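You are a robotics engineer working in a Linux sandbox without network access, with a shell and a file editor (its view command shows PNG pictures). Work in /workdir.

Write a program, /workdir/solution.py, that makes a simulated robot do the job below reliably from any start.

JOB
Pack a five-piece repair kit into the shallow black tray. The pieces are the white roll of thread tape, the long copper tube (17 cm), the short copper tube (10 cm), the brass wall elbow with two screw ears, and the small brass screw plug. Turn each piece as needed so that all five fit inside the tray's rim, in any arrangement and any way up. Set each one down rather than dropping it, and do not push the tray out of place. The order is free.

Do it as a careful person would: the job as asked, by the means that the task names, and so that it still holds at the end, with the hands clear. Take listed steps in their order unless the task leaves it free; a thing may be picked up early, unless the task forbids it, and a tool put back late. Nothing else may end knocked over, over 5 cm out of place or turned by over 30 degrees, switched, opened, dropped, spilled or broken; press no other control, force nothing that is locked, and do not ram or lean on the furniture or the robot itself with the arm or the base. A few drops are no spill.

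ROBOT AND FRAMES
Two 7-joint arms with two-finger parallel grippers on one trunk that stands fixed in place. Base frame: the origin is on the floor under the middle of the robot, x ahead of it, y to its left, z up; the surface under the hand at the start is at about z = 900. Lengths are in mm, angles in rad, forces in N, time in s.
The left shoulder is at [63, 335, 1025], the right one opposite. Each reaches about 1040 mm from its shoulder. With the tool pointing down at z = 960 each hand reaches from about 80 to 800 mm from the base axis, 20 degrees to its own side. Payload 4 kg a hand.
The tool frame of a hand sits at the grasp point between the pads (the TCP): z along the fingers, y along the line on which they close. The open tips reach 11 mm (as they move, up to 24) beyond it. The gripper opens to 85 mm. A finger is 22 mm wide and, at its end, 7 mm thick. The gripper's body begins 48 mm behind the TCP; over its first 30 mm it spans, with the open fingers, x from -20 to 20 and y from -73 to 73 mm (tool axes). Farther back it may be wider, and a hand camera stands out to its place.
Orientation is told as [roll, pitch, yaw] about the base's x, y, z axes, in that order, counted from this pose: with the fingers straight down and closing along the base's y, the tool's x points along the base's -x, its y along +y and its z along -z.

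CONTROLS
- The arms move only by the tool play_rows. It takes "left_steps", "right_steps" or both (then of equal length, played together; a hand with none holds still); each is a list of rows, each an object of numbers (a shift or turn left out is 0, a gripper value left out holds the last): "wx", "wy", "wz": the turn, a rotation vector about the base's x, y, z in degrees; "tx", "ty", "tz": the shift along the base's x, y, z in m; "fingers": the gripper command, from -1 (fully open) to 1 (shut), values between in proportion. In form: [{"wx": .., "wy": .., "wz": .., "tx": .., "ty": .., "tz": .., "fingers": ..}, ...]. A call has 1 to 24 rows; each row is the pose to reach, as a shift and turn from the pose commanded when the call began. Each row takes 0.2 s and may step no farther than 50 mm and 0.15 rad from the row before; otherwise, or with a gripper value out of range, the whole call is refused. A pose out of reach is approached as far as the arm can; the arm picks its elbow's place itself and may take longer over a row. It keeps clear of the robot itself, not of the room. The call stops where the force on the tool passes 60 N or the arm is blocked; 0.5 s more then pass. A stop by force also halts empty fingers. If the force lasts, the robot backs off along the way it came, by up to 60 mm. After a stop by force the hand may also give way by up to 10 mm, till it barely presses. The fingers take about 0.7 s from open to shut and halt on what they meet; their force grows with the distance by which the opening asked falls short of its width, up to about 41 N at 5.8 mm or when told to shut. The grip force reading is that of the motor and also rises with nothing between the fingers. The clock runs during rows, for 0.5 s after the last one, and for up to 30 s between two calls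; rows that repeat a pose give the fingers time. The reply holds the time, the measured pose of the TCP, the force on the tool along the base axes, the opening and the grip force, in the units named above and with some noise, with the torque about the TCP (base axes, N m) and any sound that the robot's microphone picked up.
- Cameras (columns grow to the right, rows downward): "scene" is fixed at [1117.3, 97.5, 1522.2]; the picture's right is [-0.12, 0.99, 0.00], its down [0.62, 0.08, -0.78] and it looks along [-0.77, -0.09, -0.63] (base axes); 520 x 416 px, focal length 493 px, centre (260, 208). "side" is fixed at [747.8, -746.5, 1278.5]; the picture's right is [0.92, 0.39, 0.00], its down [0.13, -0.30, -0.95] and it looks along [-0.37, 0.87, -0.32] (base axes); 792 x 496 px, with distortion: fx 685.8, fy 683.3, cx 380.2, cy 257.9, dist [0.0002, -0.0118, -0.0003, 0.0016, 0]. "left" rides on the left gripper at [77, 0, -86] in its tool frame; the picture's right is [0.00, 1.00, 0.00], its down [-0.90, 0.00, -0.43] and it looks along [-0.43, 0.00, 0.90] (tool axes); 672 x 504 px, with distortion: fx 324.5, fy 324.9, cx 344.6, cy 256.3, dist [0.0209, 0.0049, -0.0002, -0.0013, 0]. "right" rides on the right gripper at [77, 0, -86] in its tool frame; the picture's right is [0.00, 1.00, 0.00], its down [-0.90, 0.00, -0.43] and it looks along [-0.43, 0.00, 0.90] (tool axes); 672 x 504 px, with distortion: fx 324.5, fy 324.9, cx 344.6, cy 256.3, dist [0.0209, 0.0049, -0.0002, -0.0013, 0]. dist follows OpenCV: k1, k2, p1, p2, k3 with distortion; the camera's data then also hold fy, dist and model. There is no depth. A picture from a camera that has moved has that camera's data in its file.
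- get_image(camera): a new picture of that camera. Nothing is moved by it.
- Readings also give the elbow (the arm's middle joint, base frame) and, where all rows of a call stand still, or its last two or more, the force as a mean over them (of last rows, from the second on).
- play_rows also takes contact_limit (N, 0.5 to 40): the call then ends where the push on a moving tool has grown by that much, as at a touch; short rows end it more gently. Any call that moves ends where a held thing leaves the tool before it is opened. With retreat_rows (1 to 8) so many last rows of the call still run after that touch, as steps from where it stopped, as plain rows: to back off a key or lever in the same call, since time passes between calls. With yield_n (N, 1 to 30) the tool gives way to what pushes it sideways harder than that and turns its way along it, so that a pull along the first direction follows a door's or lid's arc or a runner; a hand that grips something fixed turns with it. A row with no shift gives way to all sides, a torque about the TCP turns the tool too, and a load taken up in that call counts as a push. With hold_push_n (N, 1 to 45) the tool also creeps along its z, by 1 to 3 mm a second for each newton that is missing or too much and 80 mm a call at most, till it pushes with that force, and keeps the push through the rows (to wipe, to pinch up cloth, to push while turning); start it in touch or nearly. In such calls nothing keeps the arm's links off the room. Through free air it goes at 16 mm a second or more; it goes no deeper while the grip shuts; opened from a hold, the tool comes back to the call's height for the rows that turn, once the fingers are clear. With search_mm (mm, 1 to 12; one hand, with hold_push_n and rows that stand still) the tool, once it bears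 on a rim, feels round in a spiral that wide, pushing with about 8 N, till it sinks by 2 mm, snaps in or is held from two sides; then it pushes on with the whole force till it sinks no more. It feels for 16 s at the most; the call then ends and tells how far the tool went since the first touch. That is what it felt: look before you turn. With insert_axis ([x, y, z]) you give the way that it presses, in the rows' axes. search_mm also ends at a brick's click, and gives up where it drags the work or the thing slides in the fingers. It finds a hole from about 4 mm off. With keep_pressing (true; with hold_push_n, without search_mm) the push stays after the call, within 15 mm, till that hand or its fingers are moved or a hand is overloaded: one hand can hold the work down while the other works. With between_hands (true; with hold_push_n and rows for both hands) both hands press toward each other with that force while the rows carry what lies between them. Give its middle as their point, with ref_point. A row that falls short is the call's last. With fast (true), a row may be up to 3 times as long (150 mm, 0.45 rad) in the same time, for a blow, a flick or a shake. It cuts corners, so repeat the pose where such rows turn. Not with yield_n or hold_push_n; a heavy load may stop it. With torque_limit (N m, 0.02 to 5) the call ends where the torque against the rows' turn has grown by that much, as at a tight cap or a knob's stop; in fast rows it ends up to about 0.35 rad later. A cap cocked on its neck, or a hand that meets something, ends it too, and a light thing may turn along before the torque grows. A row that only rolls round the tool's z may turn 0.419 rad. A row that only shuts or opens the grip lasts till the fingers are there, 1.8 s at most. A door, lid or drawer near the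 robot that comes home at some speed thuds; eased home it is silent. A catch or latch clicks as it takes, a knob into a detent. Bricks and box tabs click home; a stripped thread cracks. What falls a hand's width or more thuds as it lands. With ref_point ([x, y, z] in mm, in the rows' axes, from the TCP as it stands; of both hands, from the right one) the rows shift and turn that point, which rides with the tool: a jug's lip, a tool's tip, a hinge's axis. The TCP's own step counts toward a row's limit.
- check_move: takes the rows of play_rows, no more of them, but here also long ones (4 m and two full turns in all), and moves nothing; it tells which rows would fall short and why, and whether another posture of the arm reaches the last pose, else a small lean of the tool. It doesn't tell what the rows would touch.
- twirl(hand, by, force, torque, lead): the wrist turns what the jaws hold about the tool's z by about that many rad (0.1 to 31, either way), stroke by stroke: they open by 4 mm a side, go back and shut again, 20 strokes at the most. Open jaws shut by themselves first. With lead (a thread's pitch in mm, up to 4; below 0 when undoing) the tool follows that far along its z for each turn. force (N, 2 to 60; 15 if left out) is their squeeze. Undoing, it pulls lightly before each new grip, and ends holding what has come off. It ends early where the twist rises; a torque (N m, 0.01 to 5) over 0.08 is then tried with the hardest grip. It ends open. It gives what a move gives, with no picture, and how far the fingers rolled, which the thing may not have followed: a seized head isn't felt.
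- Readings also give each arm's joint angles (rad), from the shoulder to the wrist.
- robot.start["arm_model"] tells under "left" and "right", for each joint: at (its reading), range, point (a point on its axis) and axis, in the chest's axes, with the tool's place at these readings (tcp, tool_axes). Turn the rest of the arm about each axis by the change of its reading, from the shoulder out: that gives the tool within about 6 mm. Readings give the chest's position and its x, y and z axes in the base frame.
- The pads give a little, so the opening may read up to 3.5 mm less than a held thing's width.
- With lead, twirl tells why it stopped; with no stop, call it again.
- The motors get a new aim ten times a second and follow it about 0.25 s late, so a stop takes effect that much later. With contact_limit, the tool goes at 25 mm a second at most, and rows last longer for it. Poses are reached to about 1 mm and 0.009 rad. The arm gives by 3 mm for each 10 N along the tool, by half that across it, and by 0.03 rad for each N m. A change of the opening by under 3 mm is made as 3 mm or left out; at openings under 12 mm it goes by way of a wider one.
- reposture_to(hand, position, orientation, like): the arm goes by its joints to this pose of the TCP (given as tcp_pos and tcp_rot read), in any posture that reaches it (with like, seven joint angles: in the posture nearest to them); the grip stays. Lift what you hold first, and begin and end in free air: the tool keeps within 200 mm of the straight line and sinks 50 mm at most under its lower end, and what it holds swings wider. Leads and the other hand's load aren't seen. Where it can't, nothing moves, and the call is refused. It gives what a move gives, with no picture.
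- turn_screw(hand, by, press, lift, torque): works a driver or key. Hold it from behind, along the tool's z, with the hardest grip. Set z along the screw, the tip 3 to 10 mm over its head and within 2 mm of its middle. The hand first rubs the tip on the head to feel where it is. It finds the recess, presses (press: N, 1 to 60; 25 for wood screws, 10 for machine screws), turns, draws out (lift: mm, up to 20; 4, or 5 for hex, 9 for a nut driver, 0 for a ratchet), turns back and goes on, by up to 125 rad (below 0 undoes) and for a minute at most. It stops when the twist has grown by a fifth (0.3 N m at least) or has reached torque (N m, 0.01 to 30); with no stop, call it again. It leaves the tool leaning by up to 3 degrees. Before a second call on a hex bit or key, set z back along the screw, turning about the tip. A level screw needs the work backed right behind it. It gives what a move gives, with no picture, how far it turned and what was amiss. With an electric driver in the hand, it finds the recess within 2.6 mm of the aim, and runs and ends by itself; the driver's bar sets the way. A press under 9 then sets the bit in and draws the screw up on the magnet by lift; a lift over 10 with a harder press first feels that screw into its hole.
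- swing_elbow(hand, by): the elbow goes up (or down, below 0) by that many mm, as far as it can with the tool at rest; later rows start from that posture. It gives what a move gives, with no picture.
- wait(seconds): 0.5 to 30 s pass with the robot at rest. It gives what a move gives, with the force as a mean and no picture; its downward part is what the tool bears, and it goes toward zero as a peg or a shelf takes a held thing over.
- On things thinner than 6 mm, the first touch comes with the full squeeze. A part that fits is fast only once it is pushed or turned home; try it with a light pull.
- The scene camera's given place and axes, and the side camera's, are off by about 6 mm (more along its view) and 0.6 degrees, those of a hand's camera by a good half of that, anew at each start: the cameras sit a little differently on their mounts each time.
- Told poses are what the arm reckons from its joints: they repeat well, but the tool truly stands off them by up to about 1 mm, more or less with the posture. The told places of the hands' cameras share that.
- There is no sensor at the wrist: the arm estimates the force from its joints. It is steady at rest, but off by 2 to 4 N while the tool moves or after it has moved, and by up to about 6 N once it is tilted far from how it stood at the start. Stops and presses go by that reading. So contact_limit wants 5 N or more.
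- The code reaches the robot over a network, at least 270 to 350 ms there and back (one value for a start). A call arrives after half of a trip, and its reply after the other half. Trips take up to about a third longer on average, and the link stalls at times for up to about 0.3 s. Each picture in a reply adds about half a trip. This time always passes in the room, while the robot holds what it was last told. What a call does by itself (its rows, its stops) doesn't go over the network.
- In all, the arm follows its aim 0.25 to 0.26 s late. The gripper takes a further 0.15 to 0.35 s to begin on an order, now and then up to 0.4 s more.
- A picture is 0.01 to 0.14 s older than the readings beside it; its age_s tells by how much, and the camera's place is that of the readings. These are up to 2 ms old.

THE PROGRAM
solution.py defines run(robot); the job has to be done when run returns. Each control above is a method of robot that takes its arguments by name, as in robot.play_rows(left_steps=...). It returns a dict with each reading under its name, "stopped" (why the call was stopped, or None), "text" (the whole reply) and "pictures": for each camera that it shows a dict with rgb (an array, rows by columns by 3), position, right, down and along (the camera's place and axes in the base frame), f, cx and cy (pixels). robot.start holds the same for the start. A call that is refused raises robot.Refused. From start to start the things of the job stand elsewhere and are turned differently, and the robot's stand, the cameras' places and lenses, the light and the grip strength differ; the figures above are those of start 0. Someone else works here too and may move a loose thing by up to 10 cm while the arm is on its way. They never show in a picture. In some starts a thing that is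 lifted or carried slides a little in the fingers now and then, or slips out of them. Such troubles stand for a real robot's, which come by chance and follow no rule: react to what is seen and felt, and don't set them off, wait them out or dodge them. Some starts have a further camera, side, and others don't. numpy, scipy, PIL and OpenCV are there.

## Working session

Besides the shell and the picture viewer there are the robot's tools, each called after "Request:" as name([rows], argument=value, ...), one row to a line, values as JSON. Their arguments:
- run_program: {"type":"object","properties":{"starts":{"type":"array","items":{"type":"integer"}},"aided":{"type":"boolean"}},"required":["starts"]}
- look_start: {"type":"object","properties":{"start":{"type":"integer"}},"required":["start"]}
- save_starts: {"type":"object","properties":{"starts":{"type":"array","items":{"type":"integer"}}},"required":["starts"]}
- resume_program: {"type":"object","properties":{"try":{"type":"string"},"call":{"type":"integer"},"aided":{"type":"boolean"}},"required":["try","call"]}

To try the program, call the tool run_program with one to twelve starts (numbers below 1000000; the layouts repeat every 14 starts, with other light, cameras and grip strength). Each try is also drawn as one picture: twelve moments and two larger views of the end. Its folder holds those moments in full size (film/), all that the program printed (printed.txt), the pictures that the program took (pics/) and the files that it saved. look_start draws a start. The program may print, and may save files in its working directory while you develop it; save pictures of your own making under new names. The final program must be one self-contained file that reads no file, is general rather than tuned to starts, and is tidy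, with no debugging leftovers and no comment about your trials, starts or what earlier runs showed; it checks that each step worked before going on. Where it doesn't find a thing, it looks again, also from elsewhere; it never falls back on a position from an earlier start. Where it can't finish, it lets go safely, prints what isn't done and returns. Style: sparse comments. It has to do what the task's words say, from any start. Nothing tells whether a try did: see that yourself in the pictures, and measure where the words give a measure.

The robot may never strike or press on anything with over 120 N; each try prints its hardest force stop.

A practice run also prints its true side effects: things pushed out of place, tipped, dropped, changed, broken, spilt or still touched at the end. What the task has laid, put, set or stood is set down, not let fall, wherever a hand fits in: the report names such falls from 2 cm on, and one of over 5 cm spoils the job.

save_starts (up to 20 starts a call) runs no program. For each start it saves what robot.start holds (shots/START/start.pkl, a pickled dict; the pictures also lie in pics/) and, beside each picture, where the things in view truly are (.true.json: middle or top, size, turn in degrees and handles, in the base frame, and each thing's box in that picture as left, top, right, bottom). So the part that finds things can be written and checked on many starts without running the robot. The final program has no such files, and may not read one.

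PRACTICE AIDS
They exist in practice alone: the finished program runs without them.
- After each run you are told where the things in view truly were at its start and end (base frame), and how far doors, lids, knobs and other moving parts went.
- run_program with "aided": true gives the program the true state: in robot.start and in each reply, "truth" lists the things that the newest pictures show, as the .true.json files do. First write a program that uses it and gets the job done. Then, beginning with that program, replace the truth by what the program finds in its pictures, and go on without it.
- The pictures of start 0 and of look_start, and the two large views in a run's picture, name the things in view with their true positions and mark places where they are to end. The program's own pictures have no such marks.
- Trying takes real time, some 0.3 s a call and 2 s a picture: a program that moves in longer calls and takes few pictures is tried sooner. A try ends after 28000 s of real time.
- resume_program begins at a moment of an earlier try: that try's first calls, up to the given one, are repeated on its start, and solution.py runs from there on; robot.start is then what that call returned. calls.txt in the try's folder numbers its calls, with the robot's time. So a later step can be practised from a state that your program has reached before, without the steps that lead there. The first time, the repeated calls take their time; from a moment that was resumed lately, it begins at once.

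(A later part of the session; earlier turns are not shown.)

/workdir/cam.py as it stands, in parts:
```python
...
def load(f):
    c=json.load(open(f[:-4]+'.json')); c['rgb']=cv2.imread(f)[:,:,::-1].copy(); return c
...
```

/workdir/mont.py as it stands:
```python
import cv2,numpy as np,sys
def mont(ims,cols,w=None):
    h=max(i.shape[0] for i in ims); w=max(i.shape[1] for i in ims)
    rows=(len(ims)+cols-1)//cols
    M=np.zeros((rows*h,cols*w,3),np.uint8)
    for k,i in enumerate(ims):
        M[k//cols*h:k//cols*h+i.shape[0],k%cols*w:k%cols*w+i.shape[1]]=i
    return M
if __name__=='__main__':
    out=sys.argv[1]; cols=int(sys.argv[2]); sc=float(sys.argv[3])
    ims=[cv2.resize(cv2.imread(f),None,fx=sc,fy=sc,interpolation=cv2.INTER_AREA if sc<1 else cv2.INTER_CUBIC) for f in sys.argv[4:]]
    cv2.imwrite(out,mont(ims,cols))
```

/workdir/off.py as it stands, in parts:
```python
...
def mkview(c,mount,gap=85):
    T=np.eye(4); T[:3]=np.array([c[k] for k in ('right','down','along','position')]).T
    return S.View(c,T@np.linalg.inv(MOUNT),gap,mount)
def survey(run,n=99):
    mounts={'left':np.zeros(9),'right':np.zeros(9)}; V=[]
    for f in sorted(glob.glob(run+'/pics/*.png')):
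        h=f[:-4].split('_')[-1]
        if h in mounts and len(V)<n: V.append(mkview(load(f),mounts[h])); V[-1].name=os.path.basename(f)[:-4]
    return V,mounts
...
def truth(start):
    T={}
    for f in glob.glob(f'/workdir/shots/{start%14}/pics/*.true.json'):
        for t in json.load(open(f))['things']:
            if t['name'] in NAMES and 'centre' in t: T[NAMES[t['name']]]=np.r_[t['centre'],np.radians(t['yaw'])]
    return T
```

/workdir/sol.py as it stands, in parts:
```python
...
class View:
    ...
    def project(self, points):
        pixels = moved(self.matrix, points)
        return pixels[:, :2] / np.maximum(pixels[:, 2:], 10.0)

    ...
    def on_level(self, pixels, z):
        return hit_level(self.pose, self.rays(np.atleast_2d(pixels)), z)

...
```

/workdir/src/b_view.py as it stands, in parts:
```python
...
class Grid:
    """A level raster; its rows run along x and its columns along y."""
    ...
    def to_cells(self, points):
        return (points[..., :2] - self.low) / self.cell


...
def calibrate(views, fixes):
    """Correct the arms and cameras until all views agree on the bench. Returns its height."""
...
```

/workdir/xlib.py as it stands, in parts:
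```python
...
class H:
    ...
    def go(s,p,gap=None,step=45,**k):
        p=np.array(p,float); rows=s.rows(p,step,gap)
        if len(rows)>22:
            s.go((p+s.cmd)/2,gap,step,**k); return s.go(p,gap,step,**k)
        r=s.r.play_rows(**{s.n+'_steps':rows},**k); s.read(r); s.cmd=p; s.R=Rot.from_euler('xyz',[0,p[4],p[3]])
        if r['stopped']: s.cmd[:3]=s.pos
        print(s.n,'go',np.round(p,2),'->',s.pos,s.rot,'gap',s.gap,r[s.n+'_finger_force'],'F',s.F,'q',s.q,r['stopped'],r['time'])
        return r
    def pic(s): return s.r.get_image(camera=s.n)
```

View /workdir/pics/m1.png

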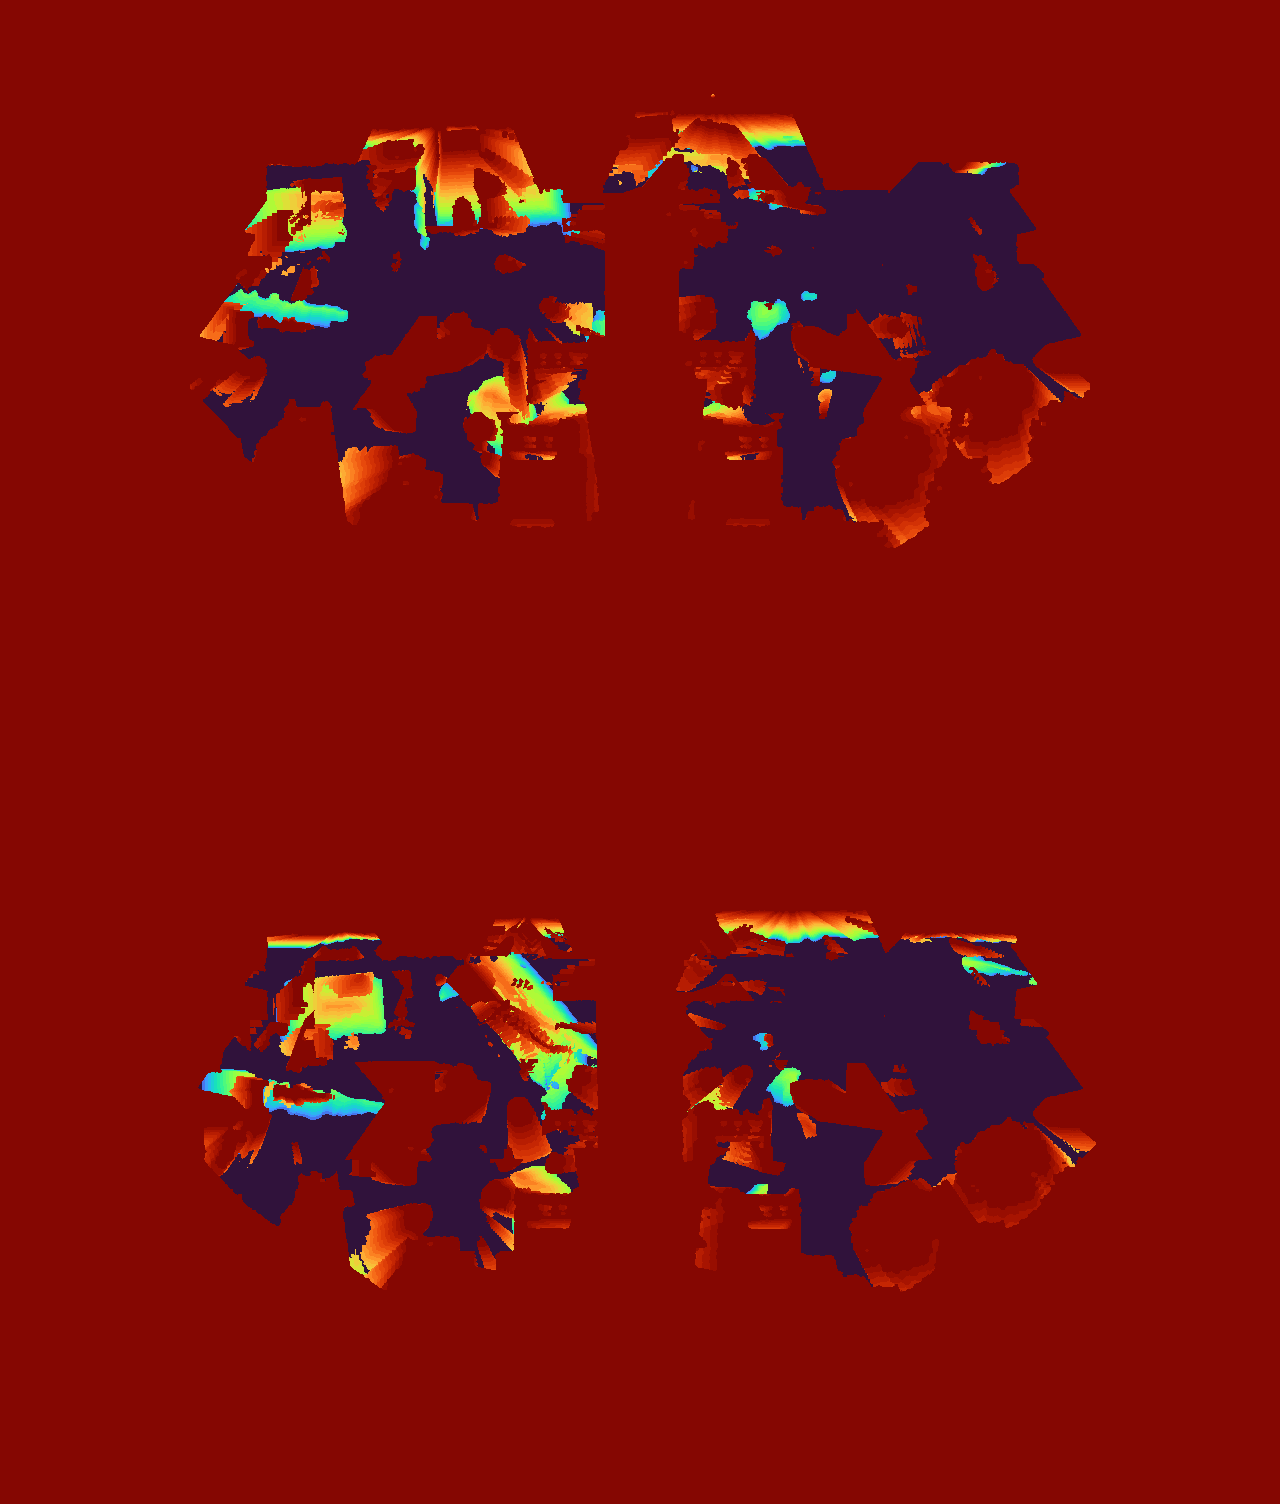

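```bash
cd /workdir; rm -rf runs/005*; cp xlib.py solution.py; sed -i '/print(s.n,/d' solution.py; cat >> solution.py <<'E'
def run(robot):
    L,R=H(robot,'left'),H(robot,'right')
    S=[(540,330,1190,1.57,0.45),(680,270,1200,3.14,0.65),(360,300,1190,3.14,0.45)]
    for p in S:
      for side in (-25,25):
        for h,m in ((L,1),(R,-1)):
            r=h.go([p[0]-side*np.sin(p[3]),(p[1]+side*np.cos(p[3]))*m,p[2],p[3]*m,p[4]])
            e=np.abs(h.pos-h.cmd[:3]).max()
            if e>3: print(p,m,e,[l for l in r['text'].split('\n') if 'hand' in l])
        L.pic(); R.pic()
E
```

```text
(no output)
```

Request:
run_program(starts=[0,6,7,13], aided=true)

```text
start 0: the program ran to its end; ended at 32 s after 24 calls; force stops 0; side effects: none; picture: runs/006_start0/film.png
truly, at the start (base frame, mm): roll of thread tape middle [571.0, -41.0, 907.0], turned 173.0 degrees; tube tray top [400.0, -178.0, 904.0], turned -86.0 degrees; long copper tube middle [389.0, 95.0, 908.0], turned 77.0 degrees; short copper tube middle [579.0, 223.0, 908.0], turned -168.0 degrees; hex brass wall elbow middle [552.0, 158.0, 916.0], turned -172.0 degrees; brass test plug middle [753.0, -146.0, 913.0], turned 65.0 degrees; tube tray middle [400.0, -178.0, 911.0], turned -86.0 degrees; sanding block middle [430.0, -430.0, 915.0], turned -85.0 degrees; hand cup brush middle [545.0, -443.0, 912.0], turned 82.0 degrees; new copper end cap middle [650.0, -181.0, 911.0], turned 110.0 degrees; new copper end cap middle [658.0, -159.0, 911.0], turned 60.0 degrees; new copper end cap middle [670.0, -196.0, 911.0], turned -90.0 degrees; tin of end caps middle [670.0, -175.0, 925.0], turned -90.0 degrees; new copper end cap middle [670.0, -175.0, 911.0], turned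 160.0 degrees; new copper end cap middle [682.0, -159.0, 911.0], turned 10.0 degrees; scale power key middle [685.0, 70.0, 947.0], slid to -0.0 (shut 0.0, open 2.0)
truly, at the end (base frame, mm): roll of thread tape middle [571.0, -41.0, 907.0], turned 173.0 degrees; tube tray top [400.0, -178.0, 904.0], turned -86.0 degrees; long copper tube middle [389.0, 95.0, 908.0], turned 77.0 degrees; short copper tube middle [579.0, 223.0, 908.0], turned -168.0 degrees; hex brass wall elbow middle [552.0, 158.0, 916.0], turned -172.0 degrees; brass test plug middle [753.0, -146.0, 913.0], turned 65.0 degrees; tube tray middle [400.0, -178.0, 911.0], turned -86.0 degrees; sanding block middle [430.0, -430.0, 915.0], turned -85.0 degrees; hand cup brush middle [545.0, -443.0, 912.0], turned 82.0 degrees; new copper end cap middle [650.0, -181.0, 911.0], turned 110.0 degrees; new copper end cap middle [658.0, -159.0, 911.0], turned 60.0 degrees; new copper end cap middle [670.0, -196.0, 911.0], turned -90.0 degrees; tin of end caps middle [670.0, -175.0, 925.0], turned -90.0 degrees; new copper end cap middle [670.0, -175.0, 911.0], turned 160.0 degrees; copper coupling middle [651.0, 412.0, 909.0], turned -67.0 degrees; copper coupling middle [675.0, 356.0, 909.0], turned -90.0 degrees
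truly, parts that move: scale power key slides from 0 (shut) to 2 (open) mm: -0 at the start, -0 to -0 on the way, -0 at the end; brusher spindle brush turns from 0 (shut) to 360 (open) degrees: 0 at the start, 0 to 0 on the way, 0 at the end; brusher switch turns from -11 (shut) to 11 (open) degrees: -11 at the start, -11 to -11 on the way, -11 at the end; sample key slides from 0 (shut) to 2 (open) mm: -0 at the start, -0 to -0 on the way, -0 at the end

start 6: the program ran to its end; ended at 34 s after 24 calls; force stops 0; side effects: none; picture: runs/006_start6/film.png
truly, at the start (base frame, mm): roll of thread tape middle [623.0, 69.0, 907.0], turned -105.0 degrees; tube tray top [499.0, -138.0, 904.0], turned -140.0 degrees; long copper tube middle [496.0, 75.0, 908.0], turned -106.0 degrees; short copper tube middle [436.0, 463.0, 908.0], turned 76.0 degrees; hex brass wall elbow middle [578.0, 184.0, 916.0], turned 89.0 degrees; brass test plug middle [864.0, -157.0, 913.0], turned 56.0 degrees; tube tray middle [499.0, -138.0, 911.0], turned -140.0 degrees; sanding block middle [480.0, -380.0, 915.0], turned -85.0 degrees; tin of end caps middle [720.0, -125.0, 925.0], turned -90.0 degrees; new copper end cap middle [732.0, -109.0, 911.0], turned 10.0 degrees; new copper end cap middle [739.0, -131.0, 911.0], turned -40.0 degrees; hand cup brush middle [595.0, -393.0, 912.0], turned 82.0 degrees; sample key middle [735.0, 28.0, 947.0], slid to -0.0 (shut 0.0, open 2.0); scale power key middle [735.0, 120.0, 947.0], slid to -0.0 (shut 0.0, open 2.0); tare key middle [735.0, 75.0, 947.0], slid to -0.0 (shut 0.0, open 2.0); brusher spindle brush middle [821.0, -310.0, 1025.0], turned to 0.0 degrees (shut 0.0, open 360.0)
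truly, at the end (base frame, mm): roll of thread tape middle [623.0, 69.0, 907.0], turned -105.0 degrees; tube tray top [499.0, -138.0, 904.0], turned -140.0 degrees; long copper tube middle [496.0, 75.0, 908.0], turned -106.0 degrees; short copper tube middle [436.0, 463.0, 908.0], turned 76.0 degrees; hex brass wall elbow middle [578.0, 184.0, 916.0], turned 89.0 degrees; brass test plug middle [864.0, -157.0, 913.0], turned 56.0 degrees; sanding block middle [480.0, -380.0, 915.0], turned -85.0 degrees; tube tray middle [499.0, -138.0, 911.0], turned -140.0 degrees; hand cup brush middle [595.0, -393.0, 912.0], turned 82.0 degrees
truly, parts that move: sample key slides from 0 (shut) to 2 (open) mm: -0 at the start, -0 to -0 on the way, -0 at the end; scale power key slides from 0 (shut) to 2 (open) mm: -0 at the start, -0 to -0 on the way, -0 at the end; tare key slides from 0 (shut) to 2 (open) mm: -0 at the start, -0 to -0 on the way, -0 at the end; brusher spindle brush turns from 0 (shut) to 360 (open) degrees: 0 at the start, 0 to 0 on the way, 0 at the end; brusher switch turns from -11 (shut) to 11 (open) degrees: -11 at the start, -11 to -11 on the way, -11 at the end

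start 7: the program ran to its end; ended at 31 s after 24 calls; force stops 0; side effects: none; picture: runs/006_start7/film.png
truly, at the start (base frame, mm): roll of thread tape middle [395.0, 228.0, 907.0], turned -61.0 degrees; tube tray top [480.0, -110.0, 904.0], turned -90.0 degrees; long copper tube middle [397.0, 82.0, 908.0], turned 137.0 degrees; short copper tube middle [574.0, 385.0, 908.0], turned -145.0 degrees; hex brass wall elbow middle [572.0, 222.0, 916.0], turned 101.0 degrees; brass test plug middle [692.0, -414.0, 913.0], turned 99.0 degrees; tube tray middle [480.0, -110.0, 911.0], turned -90.0 degrees; sanding block middle [430.0, -330.0, 915.0], turned -85.0 degrees; hand cup brush middle [545.0, -343.0, 912.0], turned 82.0 degrees; new copper end cap middle [670.0, -96.0, 911.0], turned -90.0 degrees; tin of end caps middle [670.0, -75.0, 925.0], turned -90.0 degrees; scale power key middle [685.0, 170.0, 947.0], slid to -0.0 (shut 0.0, open 2.0); tare key middle [685.0, 125.0, 947.0], slid to -0.0 (shut 0.0, open 2.0); new copper end cap middle [682.0, -59.0, 911.0], turned 10.0 degrees; sample key middle [685.0, 78.0, 947.0], slid to -0.0 (shut 0.0, open 2.0); new copper end cap middle [689.0, -81.0, 911.0], turned -40.0 degrees
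truly, at the end (base frame, mm): roll of thread tape middle [395.0, 228.0, 907.0], turned -61.0 degrees; tube tray top [480.0, -110.0, 904.0], turned -90.0 degrees; long copper tube middle [397.0, 82.0, 908.0], turned 137.0 degrees; short copper tube middle [574.0, 385.0, 908.0], turned -145.0 degrees; hex brass wall elbow middle [572.0, 222.0, 916.0], turned 101.0 degrees; brass test plug middle [692.0, -414.0, 913.0], turned 99.0 degrees; sanding block middle [430.0, -330.0, 915.0], turned -85.0 degrees; hand cup brush middle [545.0, -343.0, 912.0], turned 82.0 degrees; tube tray middle [480.0, -110.0, 911.0], turned -90.0 degrees; batch card middle [560.0, -470.0, 900.0], turned 0.0 degrees; scale power key middle [685.0, 170.0, 947.0], slid to -0.0 (shut 0.0, open 2.0); tare key middle [685.0, 125.0, 947.0], slid to -0.0 (shut 0.0, open 2.0); brusher spindle brush middle [771.0, -260.0, 1025.0], turned to 0.0 degrees (shut 0.0, open 360.0)
truly, parts that move: scale power key slides from 0 (shut) to 2 (open) mm: -0 at the start, -0 to -0 on the way, -0 at the end; tare key slides from 0 (shut) to 2 (open) mm: -0 at the start, -0 to -0 on the way, -0 at the end; sample key slides from 0 (shut) to 2 (open) mm: -0 at the start, -0 to -0 on the way, -0 at the end; brusher spindle brush turns from 0 (shut) to 360 (open) degrees: 0 at the start, 0 to 0 on the way, 0 at the end; brusher switch turns from -11 (shut) to 11 (open) degrees: -11 at the start, -11 to -11 on the way, -11 at the end; vice jaw slides from 0 (shut) to 80 (open) mm: 0 at the start, 0 to 0 on the way, 0 at the end; vice screw bar turns from 0 (shut) to 200 (open) degrees: 0 at the start, 0 to 0 on the way, 0 at the end

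start 13: the program ran to its end; ended at 33 s after 24 calls; force stops 0; side effects: none; picture: runs/006_start13/film.png
truly, at the start (base frame, mm): roll of thread tape middle [358.0, 222.0, 907.0], turned 12.0 degrees; tube tray top [385.0, -127.0, 904.0], turned -46.0 degrees; long copper tube middle [350.0, 86.0, 908.0], turned 52.0 degrees; short copper tube middle [477.0, 510.0, 908.0], turned -47.0 degrees; hex brass wall elbow middle [464.0, 196.0, 916.0], turned 30.0 degrees; brass test plug middle [615.0, -384.0, 913.0], turned 50.0 degrees; tube tray middle [385.0, -127.0, 911.0], turned -46.0 degrees; sanding block middle [380.0, -330.0, 915.0], turned -85.0 degrees; tare key middle [635.0, 125.0, 947.0], slid to -0.0 (shut 0.0, open 2.0); sample key middle [635.0, 78.0, 947.0], slid to -0.0 (shut 0.0, open 2.0); scale power key middle [635.0, 170.0, 947.0], slid to -0.0 (shut 0.0, open 2.0); hand cup brush middle [495.0, -343.0, 912.0], turned 82.0 degrees; new copper end cap middle [608.0, -59.0, 911.0], turned 60.0 degrees; new copper end cap middle [600.0, -81.0, 911.0], turned 110.0 degrees; tin of end caps middle [620.0, -75.0, 925.0], turned -90.0 degrees; new copper end cap middle [620.0, -75.0, 911.0], turned 160.0 degrees
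truly, at the end (base frame, mm): roll of thread tape middle [358.0, 222.0, 907.0], turned 12.0 degrees; tube tray top [385.0, -127.0, 904.0], turned -46.0 degrees; long copper tube middle [350.0, 86.0, 908.0], turned 52.0 degrees; short copper tube middle [477.0, 510.0, 908.0], turned -47.0 degrees; hex brass wall elbow middle [464.0, 196.0, 916.0], turned 30.0 degrees; brass test plug middle [615.0, -384.0, 913.0], turned 50.0 degrees; sanding block middle [380.0, -330.0, 915.0], turned -85.0 degrees; hand cup brush middle [495.0, -343.0, 912.0], turned 82.0 degrees; tube tray middle [385.0, -127.0, 911.0], turned -46.0 degrees; batch card middle [510.0, -470.0, 900.0], turned 0.0 degrees; scale power key middle [635.0, 170.0, 947.0], slid to -0.0 (shut 0.0, open 2.0); tare key middle [635.0, 125.0, 947.0], slid to -0.0 (shut 0.0, open 2.0); brusher spindle brush middle [721.0, -260.0, 1025.0], turned to 0.0 degrees (shut 0.0, open 360.0); new copper end cap middle [600.0, -81.0, 911.0], turned 110.0 degrees; sample key middle [635.0, 78.0, 947.0], slid to -0.0 (shut 0.0, open 2.0); new copper end cap middle [620.0, -96.0, 911.0], turned -90.0 degrees
truly, parts that move: tare key slides from 0 (shut) to 2 (open) mm: -0 at the start, -0 to -0 on the way, -0 at the end; sample key slides from 0 (shut) to 2 (open) mm: -0 at the start, -0 to -0 on the way, -0 at the end; scale power key slides from 0 (shut) to 2 (open) mm: -0 at the start, -0 to -0 on the way, -0 at the end; brusher spindle brush turns from 0 (shut) to 360 (open) degrees: 0 at the start, 0 to 0 on the way, 0 at the end; brusher switch turns from -11 (shut) to 11 (open) degrees: -11 at the start, -11 to -11 on the way, -11 at the end; vice jaw slides from 0 (shut) to 80 (open) mm: 0 at the start, 0 to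 0 on the way, 0 at the end
```

```bash
cd /workdir; cat runs/006*/printed.txt; cat >> src/b_view.py <<'E'


def stereo_points(a, b):
    """Surface points seen in two views that were taken side by side."""
    if (b.pose[:3, 3] - a.pose[:3, 3]) @ a.pose[:3, 0] < 0:
        a, b = b, a
    base = b.pose[:3, 3] - a.pose[:3, 3]
    right = base / np.linalg.norm(base)
    down = np.cross(a.pose[:3, 2], right)
    down /= np.linalg.norm(down)
    axes = np.array([right, down, np.cross(right, down)])
    span = 144
    lens = a.lens + np.array([[0, 0, span], [0, 0, 0], [0, 0, 0]])
    size = (a.shape[1] + span, a.shape[0])
    details, masks = [], []
    for view in (a, b):
        warp = lens @ axes @ view.pose[:3, :3] @ np.linalg.inv(view.lens)
        image = cv2.warpPerspective(np.sqrt(view.gray), warp, size, borderMode=cv2.BORDER_REPLICATE)
        details.append(cv2.GaussianBlur(image, (0, 0), 0.7) - cv2.GaussianBlur(image, (0, 0), 3))
        masks.append(cv2.warpPerspective(view.clear.astype(np.uint8), warp, size, flags=cv2.INTER_NEAREST))
    matcher = cv2.StereoSGBM_create(0, span, 5, 200, 2000, disp12MaxDiff=1, uniquenessRatio=10,
                                    speckleWindowSize=60, speckleRange=1, mode=cv2.STEREO_SGBM_MODE_HH4)
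    shift = matcher.compute(*[np.clip(128 + 60 * d, 0, 255).astype(np.uint8) for d in details]) / np.float32(16)
    rows, columns = np.indices(shift.shape, np.float32)
    other, in_sight = [cv2.remap(image, columns - shift, rows, cv2.INTER_LINEAR) for image in (details[1], masks[1])]
    left, right = [cv2.Sobel(d, cv2.CV_32F, 1, 0, scale=1 / 8) for d in (details[0], other)]
    agreement = cv2.blur(left * right, (7, 7)) / (cv2.blur(left ** 2 + right ** 2, (7, 7)) / 2 + 1e-4)
    good = (shift > 4) & (masks[0] > 0) & (in_sight > 0) & (agreement > 0.6)
    patches = np.where(good, shift * 16, -16).astype(np.int16)
    cv2.filterSpeckles(patches, -16, 60, 16)
    good = patches > 0
    rays = np.c_[columns[good], rows[good], np.ones(good.sum())] @ np.linalg.inv(lens).T
    return a.pose[:3, 3] + rays @ axes * (lens[0, 0] * np.linalg.norm(base) / shift[good])[:, None]
E
cat > t2.py <<'E'
from off import *
ims=[]
for run in sorted(glob.glob('runs/006*')):
    V,m=survey(run); t=time.time(); b=S.calibrate(V,list(m.values())); print(run,round(b,2),*[np.r_[x[:6],x[6:]*1000] for x in m.values()],round(time.time()-t,1))
    pickle.dump((V,m,b),open(run+'/V.pkl','wb'))
    g=S.Grid(*S.WORK_AREA,2); H=np.full(g.shape,-99.); t=time.time()
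    for h in m:
        W=[v for v in V if h in v.name][1:]
        for k in range(3):
            P=S.stereo_points(W[2*k],W[2*k+1]); c=np.round(g.to_cells(P)).astype(int); ok=(c>=0).all(1)&(c<g.shape).all(1)
            np.maximum.at(H,tuple(c[ok].T),P[ok,2]-b)
    print(time.time()-t)
    im=cv2.applyColorMap((np.sqrt(np.clip(H+2,0,240)/240)*255).astype(np.uint8),cv2.COLORMAP_TURBO); im[H<-20]=0; ims.append(im)
cv2.imwrite('pics/m1.png',mont(ims,2))
E
python3 t2.py
```

```text
runs/006_start0 900.29 [ 0.18  0.34  0.    0.76 -2.13 -3.05 -1.26  0.97  4.03] [-0.18 -0.34 -0.03  0.17 -0.62 -4.69  5.32 -2.52 -2.27] 4.9
0.9455363750457764
runs/006_start13 900.35 [ 0.46 -0.15  0.1   4.01 -2.52  7.53 -3.07 -9.77  0.73] [-0.46  0.15 -0.14  1.13  1.36  2.42  1.83  5.77  0.01] 5.7
0.9271998405456543
runs/006_start6 901.07 [ 0.68 -1.09  0.08 -0.26  0.22  1.81  5.9  -2.52  7.31] [-0.68  1.09 -0.2   1.14  1.79  2.89  4.65  7.67 -5.8 ] 5.1
0.9045135974884033
runs/006_start7 900.06 [-0.16 -0.37  0.14  1.88  0.75 -4.64 -1.99  1.74  1.82] [ 0.16  0.37 -0.14  3.3   0.67 -3.44  5.53 -1.51  0.76] 5.6
0.9352905750274658
```

View /workdir/pics/m1.png

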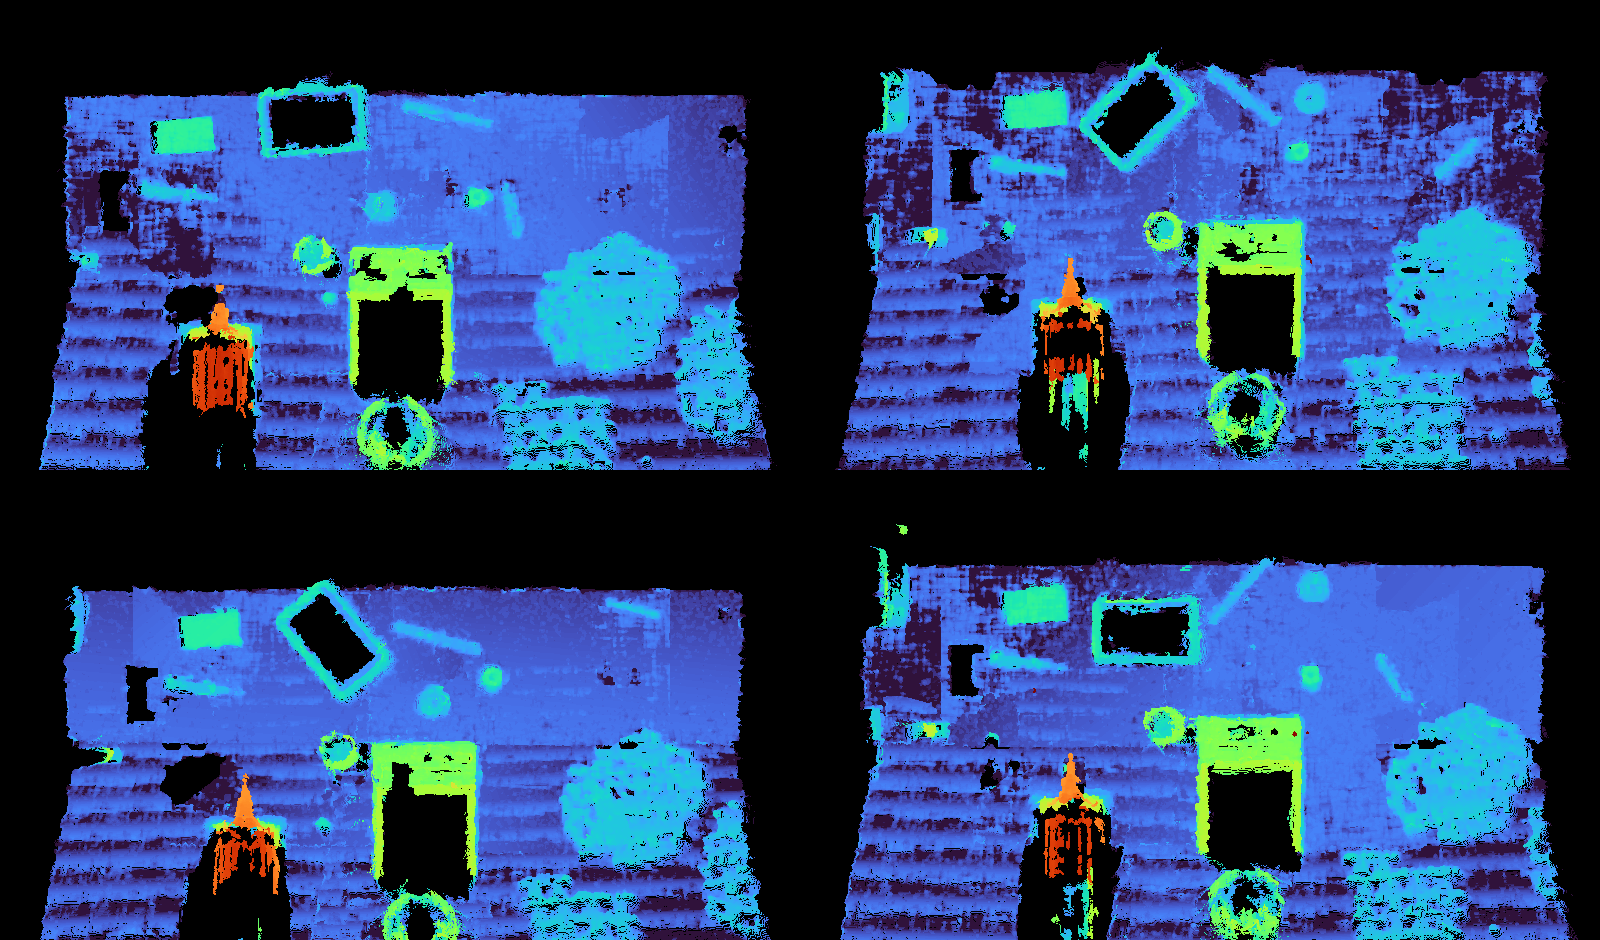

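```bash
cd /workdir; cat > t3.py <<'E'
from off import *
def lc(rgb):
    f=cv2.GaussianBlur(rgb.astype(np.float32),(0,0),0.7)+10; L=np.log(f); return np.dstack([L[...,0]-L[...,1],L[...,1]-L[...,2]]),f[...,1]-10
def onbench(v):
    r,c=np.indices(v.shape); P=v.on_level(np.c_[c.ravel(),r.ravel()],900).reshape(*v.shape,3); return (P[...,0]>400)&v.clear
V,m,b=pickle.load(open('runs/006_start6/V.pkl','rb'))
for v in V: C,G=lc(v.rgb); k=onbench(v); print(v.name,np.median(C[k],0)*100,np.median(G[k]).round(),end=' | ')
print()
plot=np.zeros((500,1200,3),np.uint8)
for s in range(20):
    st=pickle.load(open(f'shots/{s}/start.pkl','rb')); T=truth(s)
    for h in ('left','right'):
        v=mkview(st['pictures'][h],np.zeros(9)); C,G=lc(v.rgb); k=onbench(v); w=np.median(C[k],0); C-=w; out=[]
        cov=np.zeros(v.shape,np.uint8)
        for n,col in (('long tube',(0,0,255)),('elbow',(0,255,0)),('plug',(0,255,255)),('tape',(255,255,255))):
            p=v.project(T[n][None,:3])[0].round().astype(int)
            if not(15<p[0]<655 and 15<p[1]<490 and v.clear[p[1],p[0]]): continue
            r={'long tube':9,'elbow':16,'plug':12,'tape':20}[n]
            c=C[p[1]-r:p[1]+r,p[0]-r:p[0]+r].reshape(-1,2)
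            if n=='tape': out.append('tape %.2f'%(np.percentile(G[p[1]-r:p[1]+r,p[0]-r:p[0]+r],85)/np.median(G[k]))); continue
            for q in c[::3]: cv2.circle(plot,(int(100+q[0]*500),int(420-q[1]*300)),0,col)
        for q in C[k][::150]: cv2.circle(plot,(int(700+q[0]*500),int(420-q[1]*300)),0,(255,200,200))
        if s<8: print(s,h,w*100,np.median(G[k]).round(),out)
for o in (100,700):
    for t in np.arange(0,1.3,.2): cv2.line(plot,(o+int(t*500),415),(o+int(t*500),425),(255,0,255)); cv2.line(plot,(o-5,420-int(t*300)),(o+5,420-int(t*300)),(255,0,255))
cv2.imwrite('pics/m1.png',plot)
E
python3 t3.py
```

```text
000_left [-3.15  3.85] 164.0 | 000_right [0.19 6.28] 179.0 | 004_left [-2.65  4.24] 174.0 | 005_right [0.64 6.73] 187.0 | 008_left [-2.67  4.26] 181.0 | 009_right [0.63 6.68] 189.0 | 013_left [-2.36  4.88] 158.0 | 014_right [0.38 6.69] 206.0 | 018_left [-2.39  4.84] 145.0 | 019_right [0.12 6.17] 215.0 | 023_left [-2.86  4.14] 161.0 | 024_right [0.48 6.22] 203.0 | 028_left [-2.89  3.98] 177.0 | 029_right [0.58 6.36] 193.0 | 
0 left [3.34 4.36] 168.0 ['tape 1.50']
0 right [-2.79  1.53] 154.0 []
1 left [ 5.22 12.94] 126.0 ['tape 1.77']
1 right [2.65 9.6 ] 149.0 ['tape 1.69']
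2 left [4.23 9.78] 115.0 []
2 right [ 4.56 10.7 ] 129.0 []
3 left [-1.33  8.92] 136.0 ['tape 1.79']
3 right [-5.85  4.84] 119.0 ['tape 1.79']
4 left [0.23 6.76] 165.0 ['tape 1.54']
4 right [-1.28  7.71] 188.0 ['tape 1.36']
5 left [2.86 9.5 ] 146.0 ['tape 1.74']
5 right [ 4.95 11.26] 146.0 []
6 left [-3.16  3.82] 164.0 ['tape 1.43']
6 right [0.2  6.29] 179.0 []
7 left [2.3  5.44] 112.0 ['tape 1.93']
7 right [2.8  7.09] 123.0 []
```

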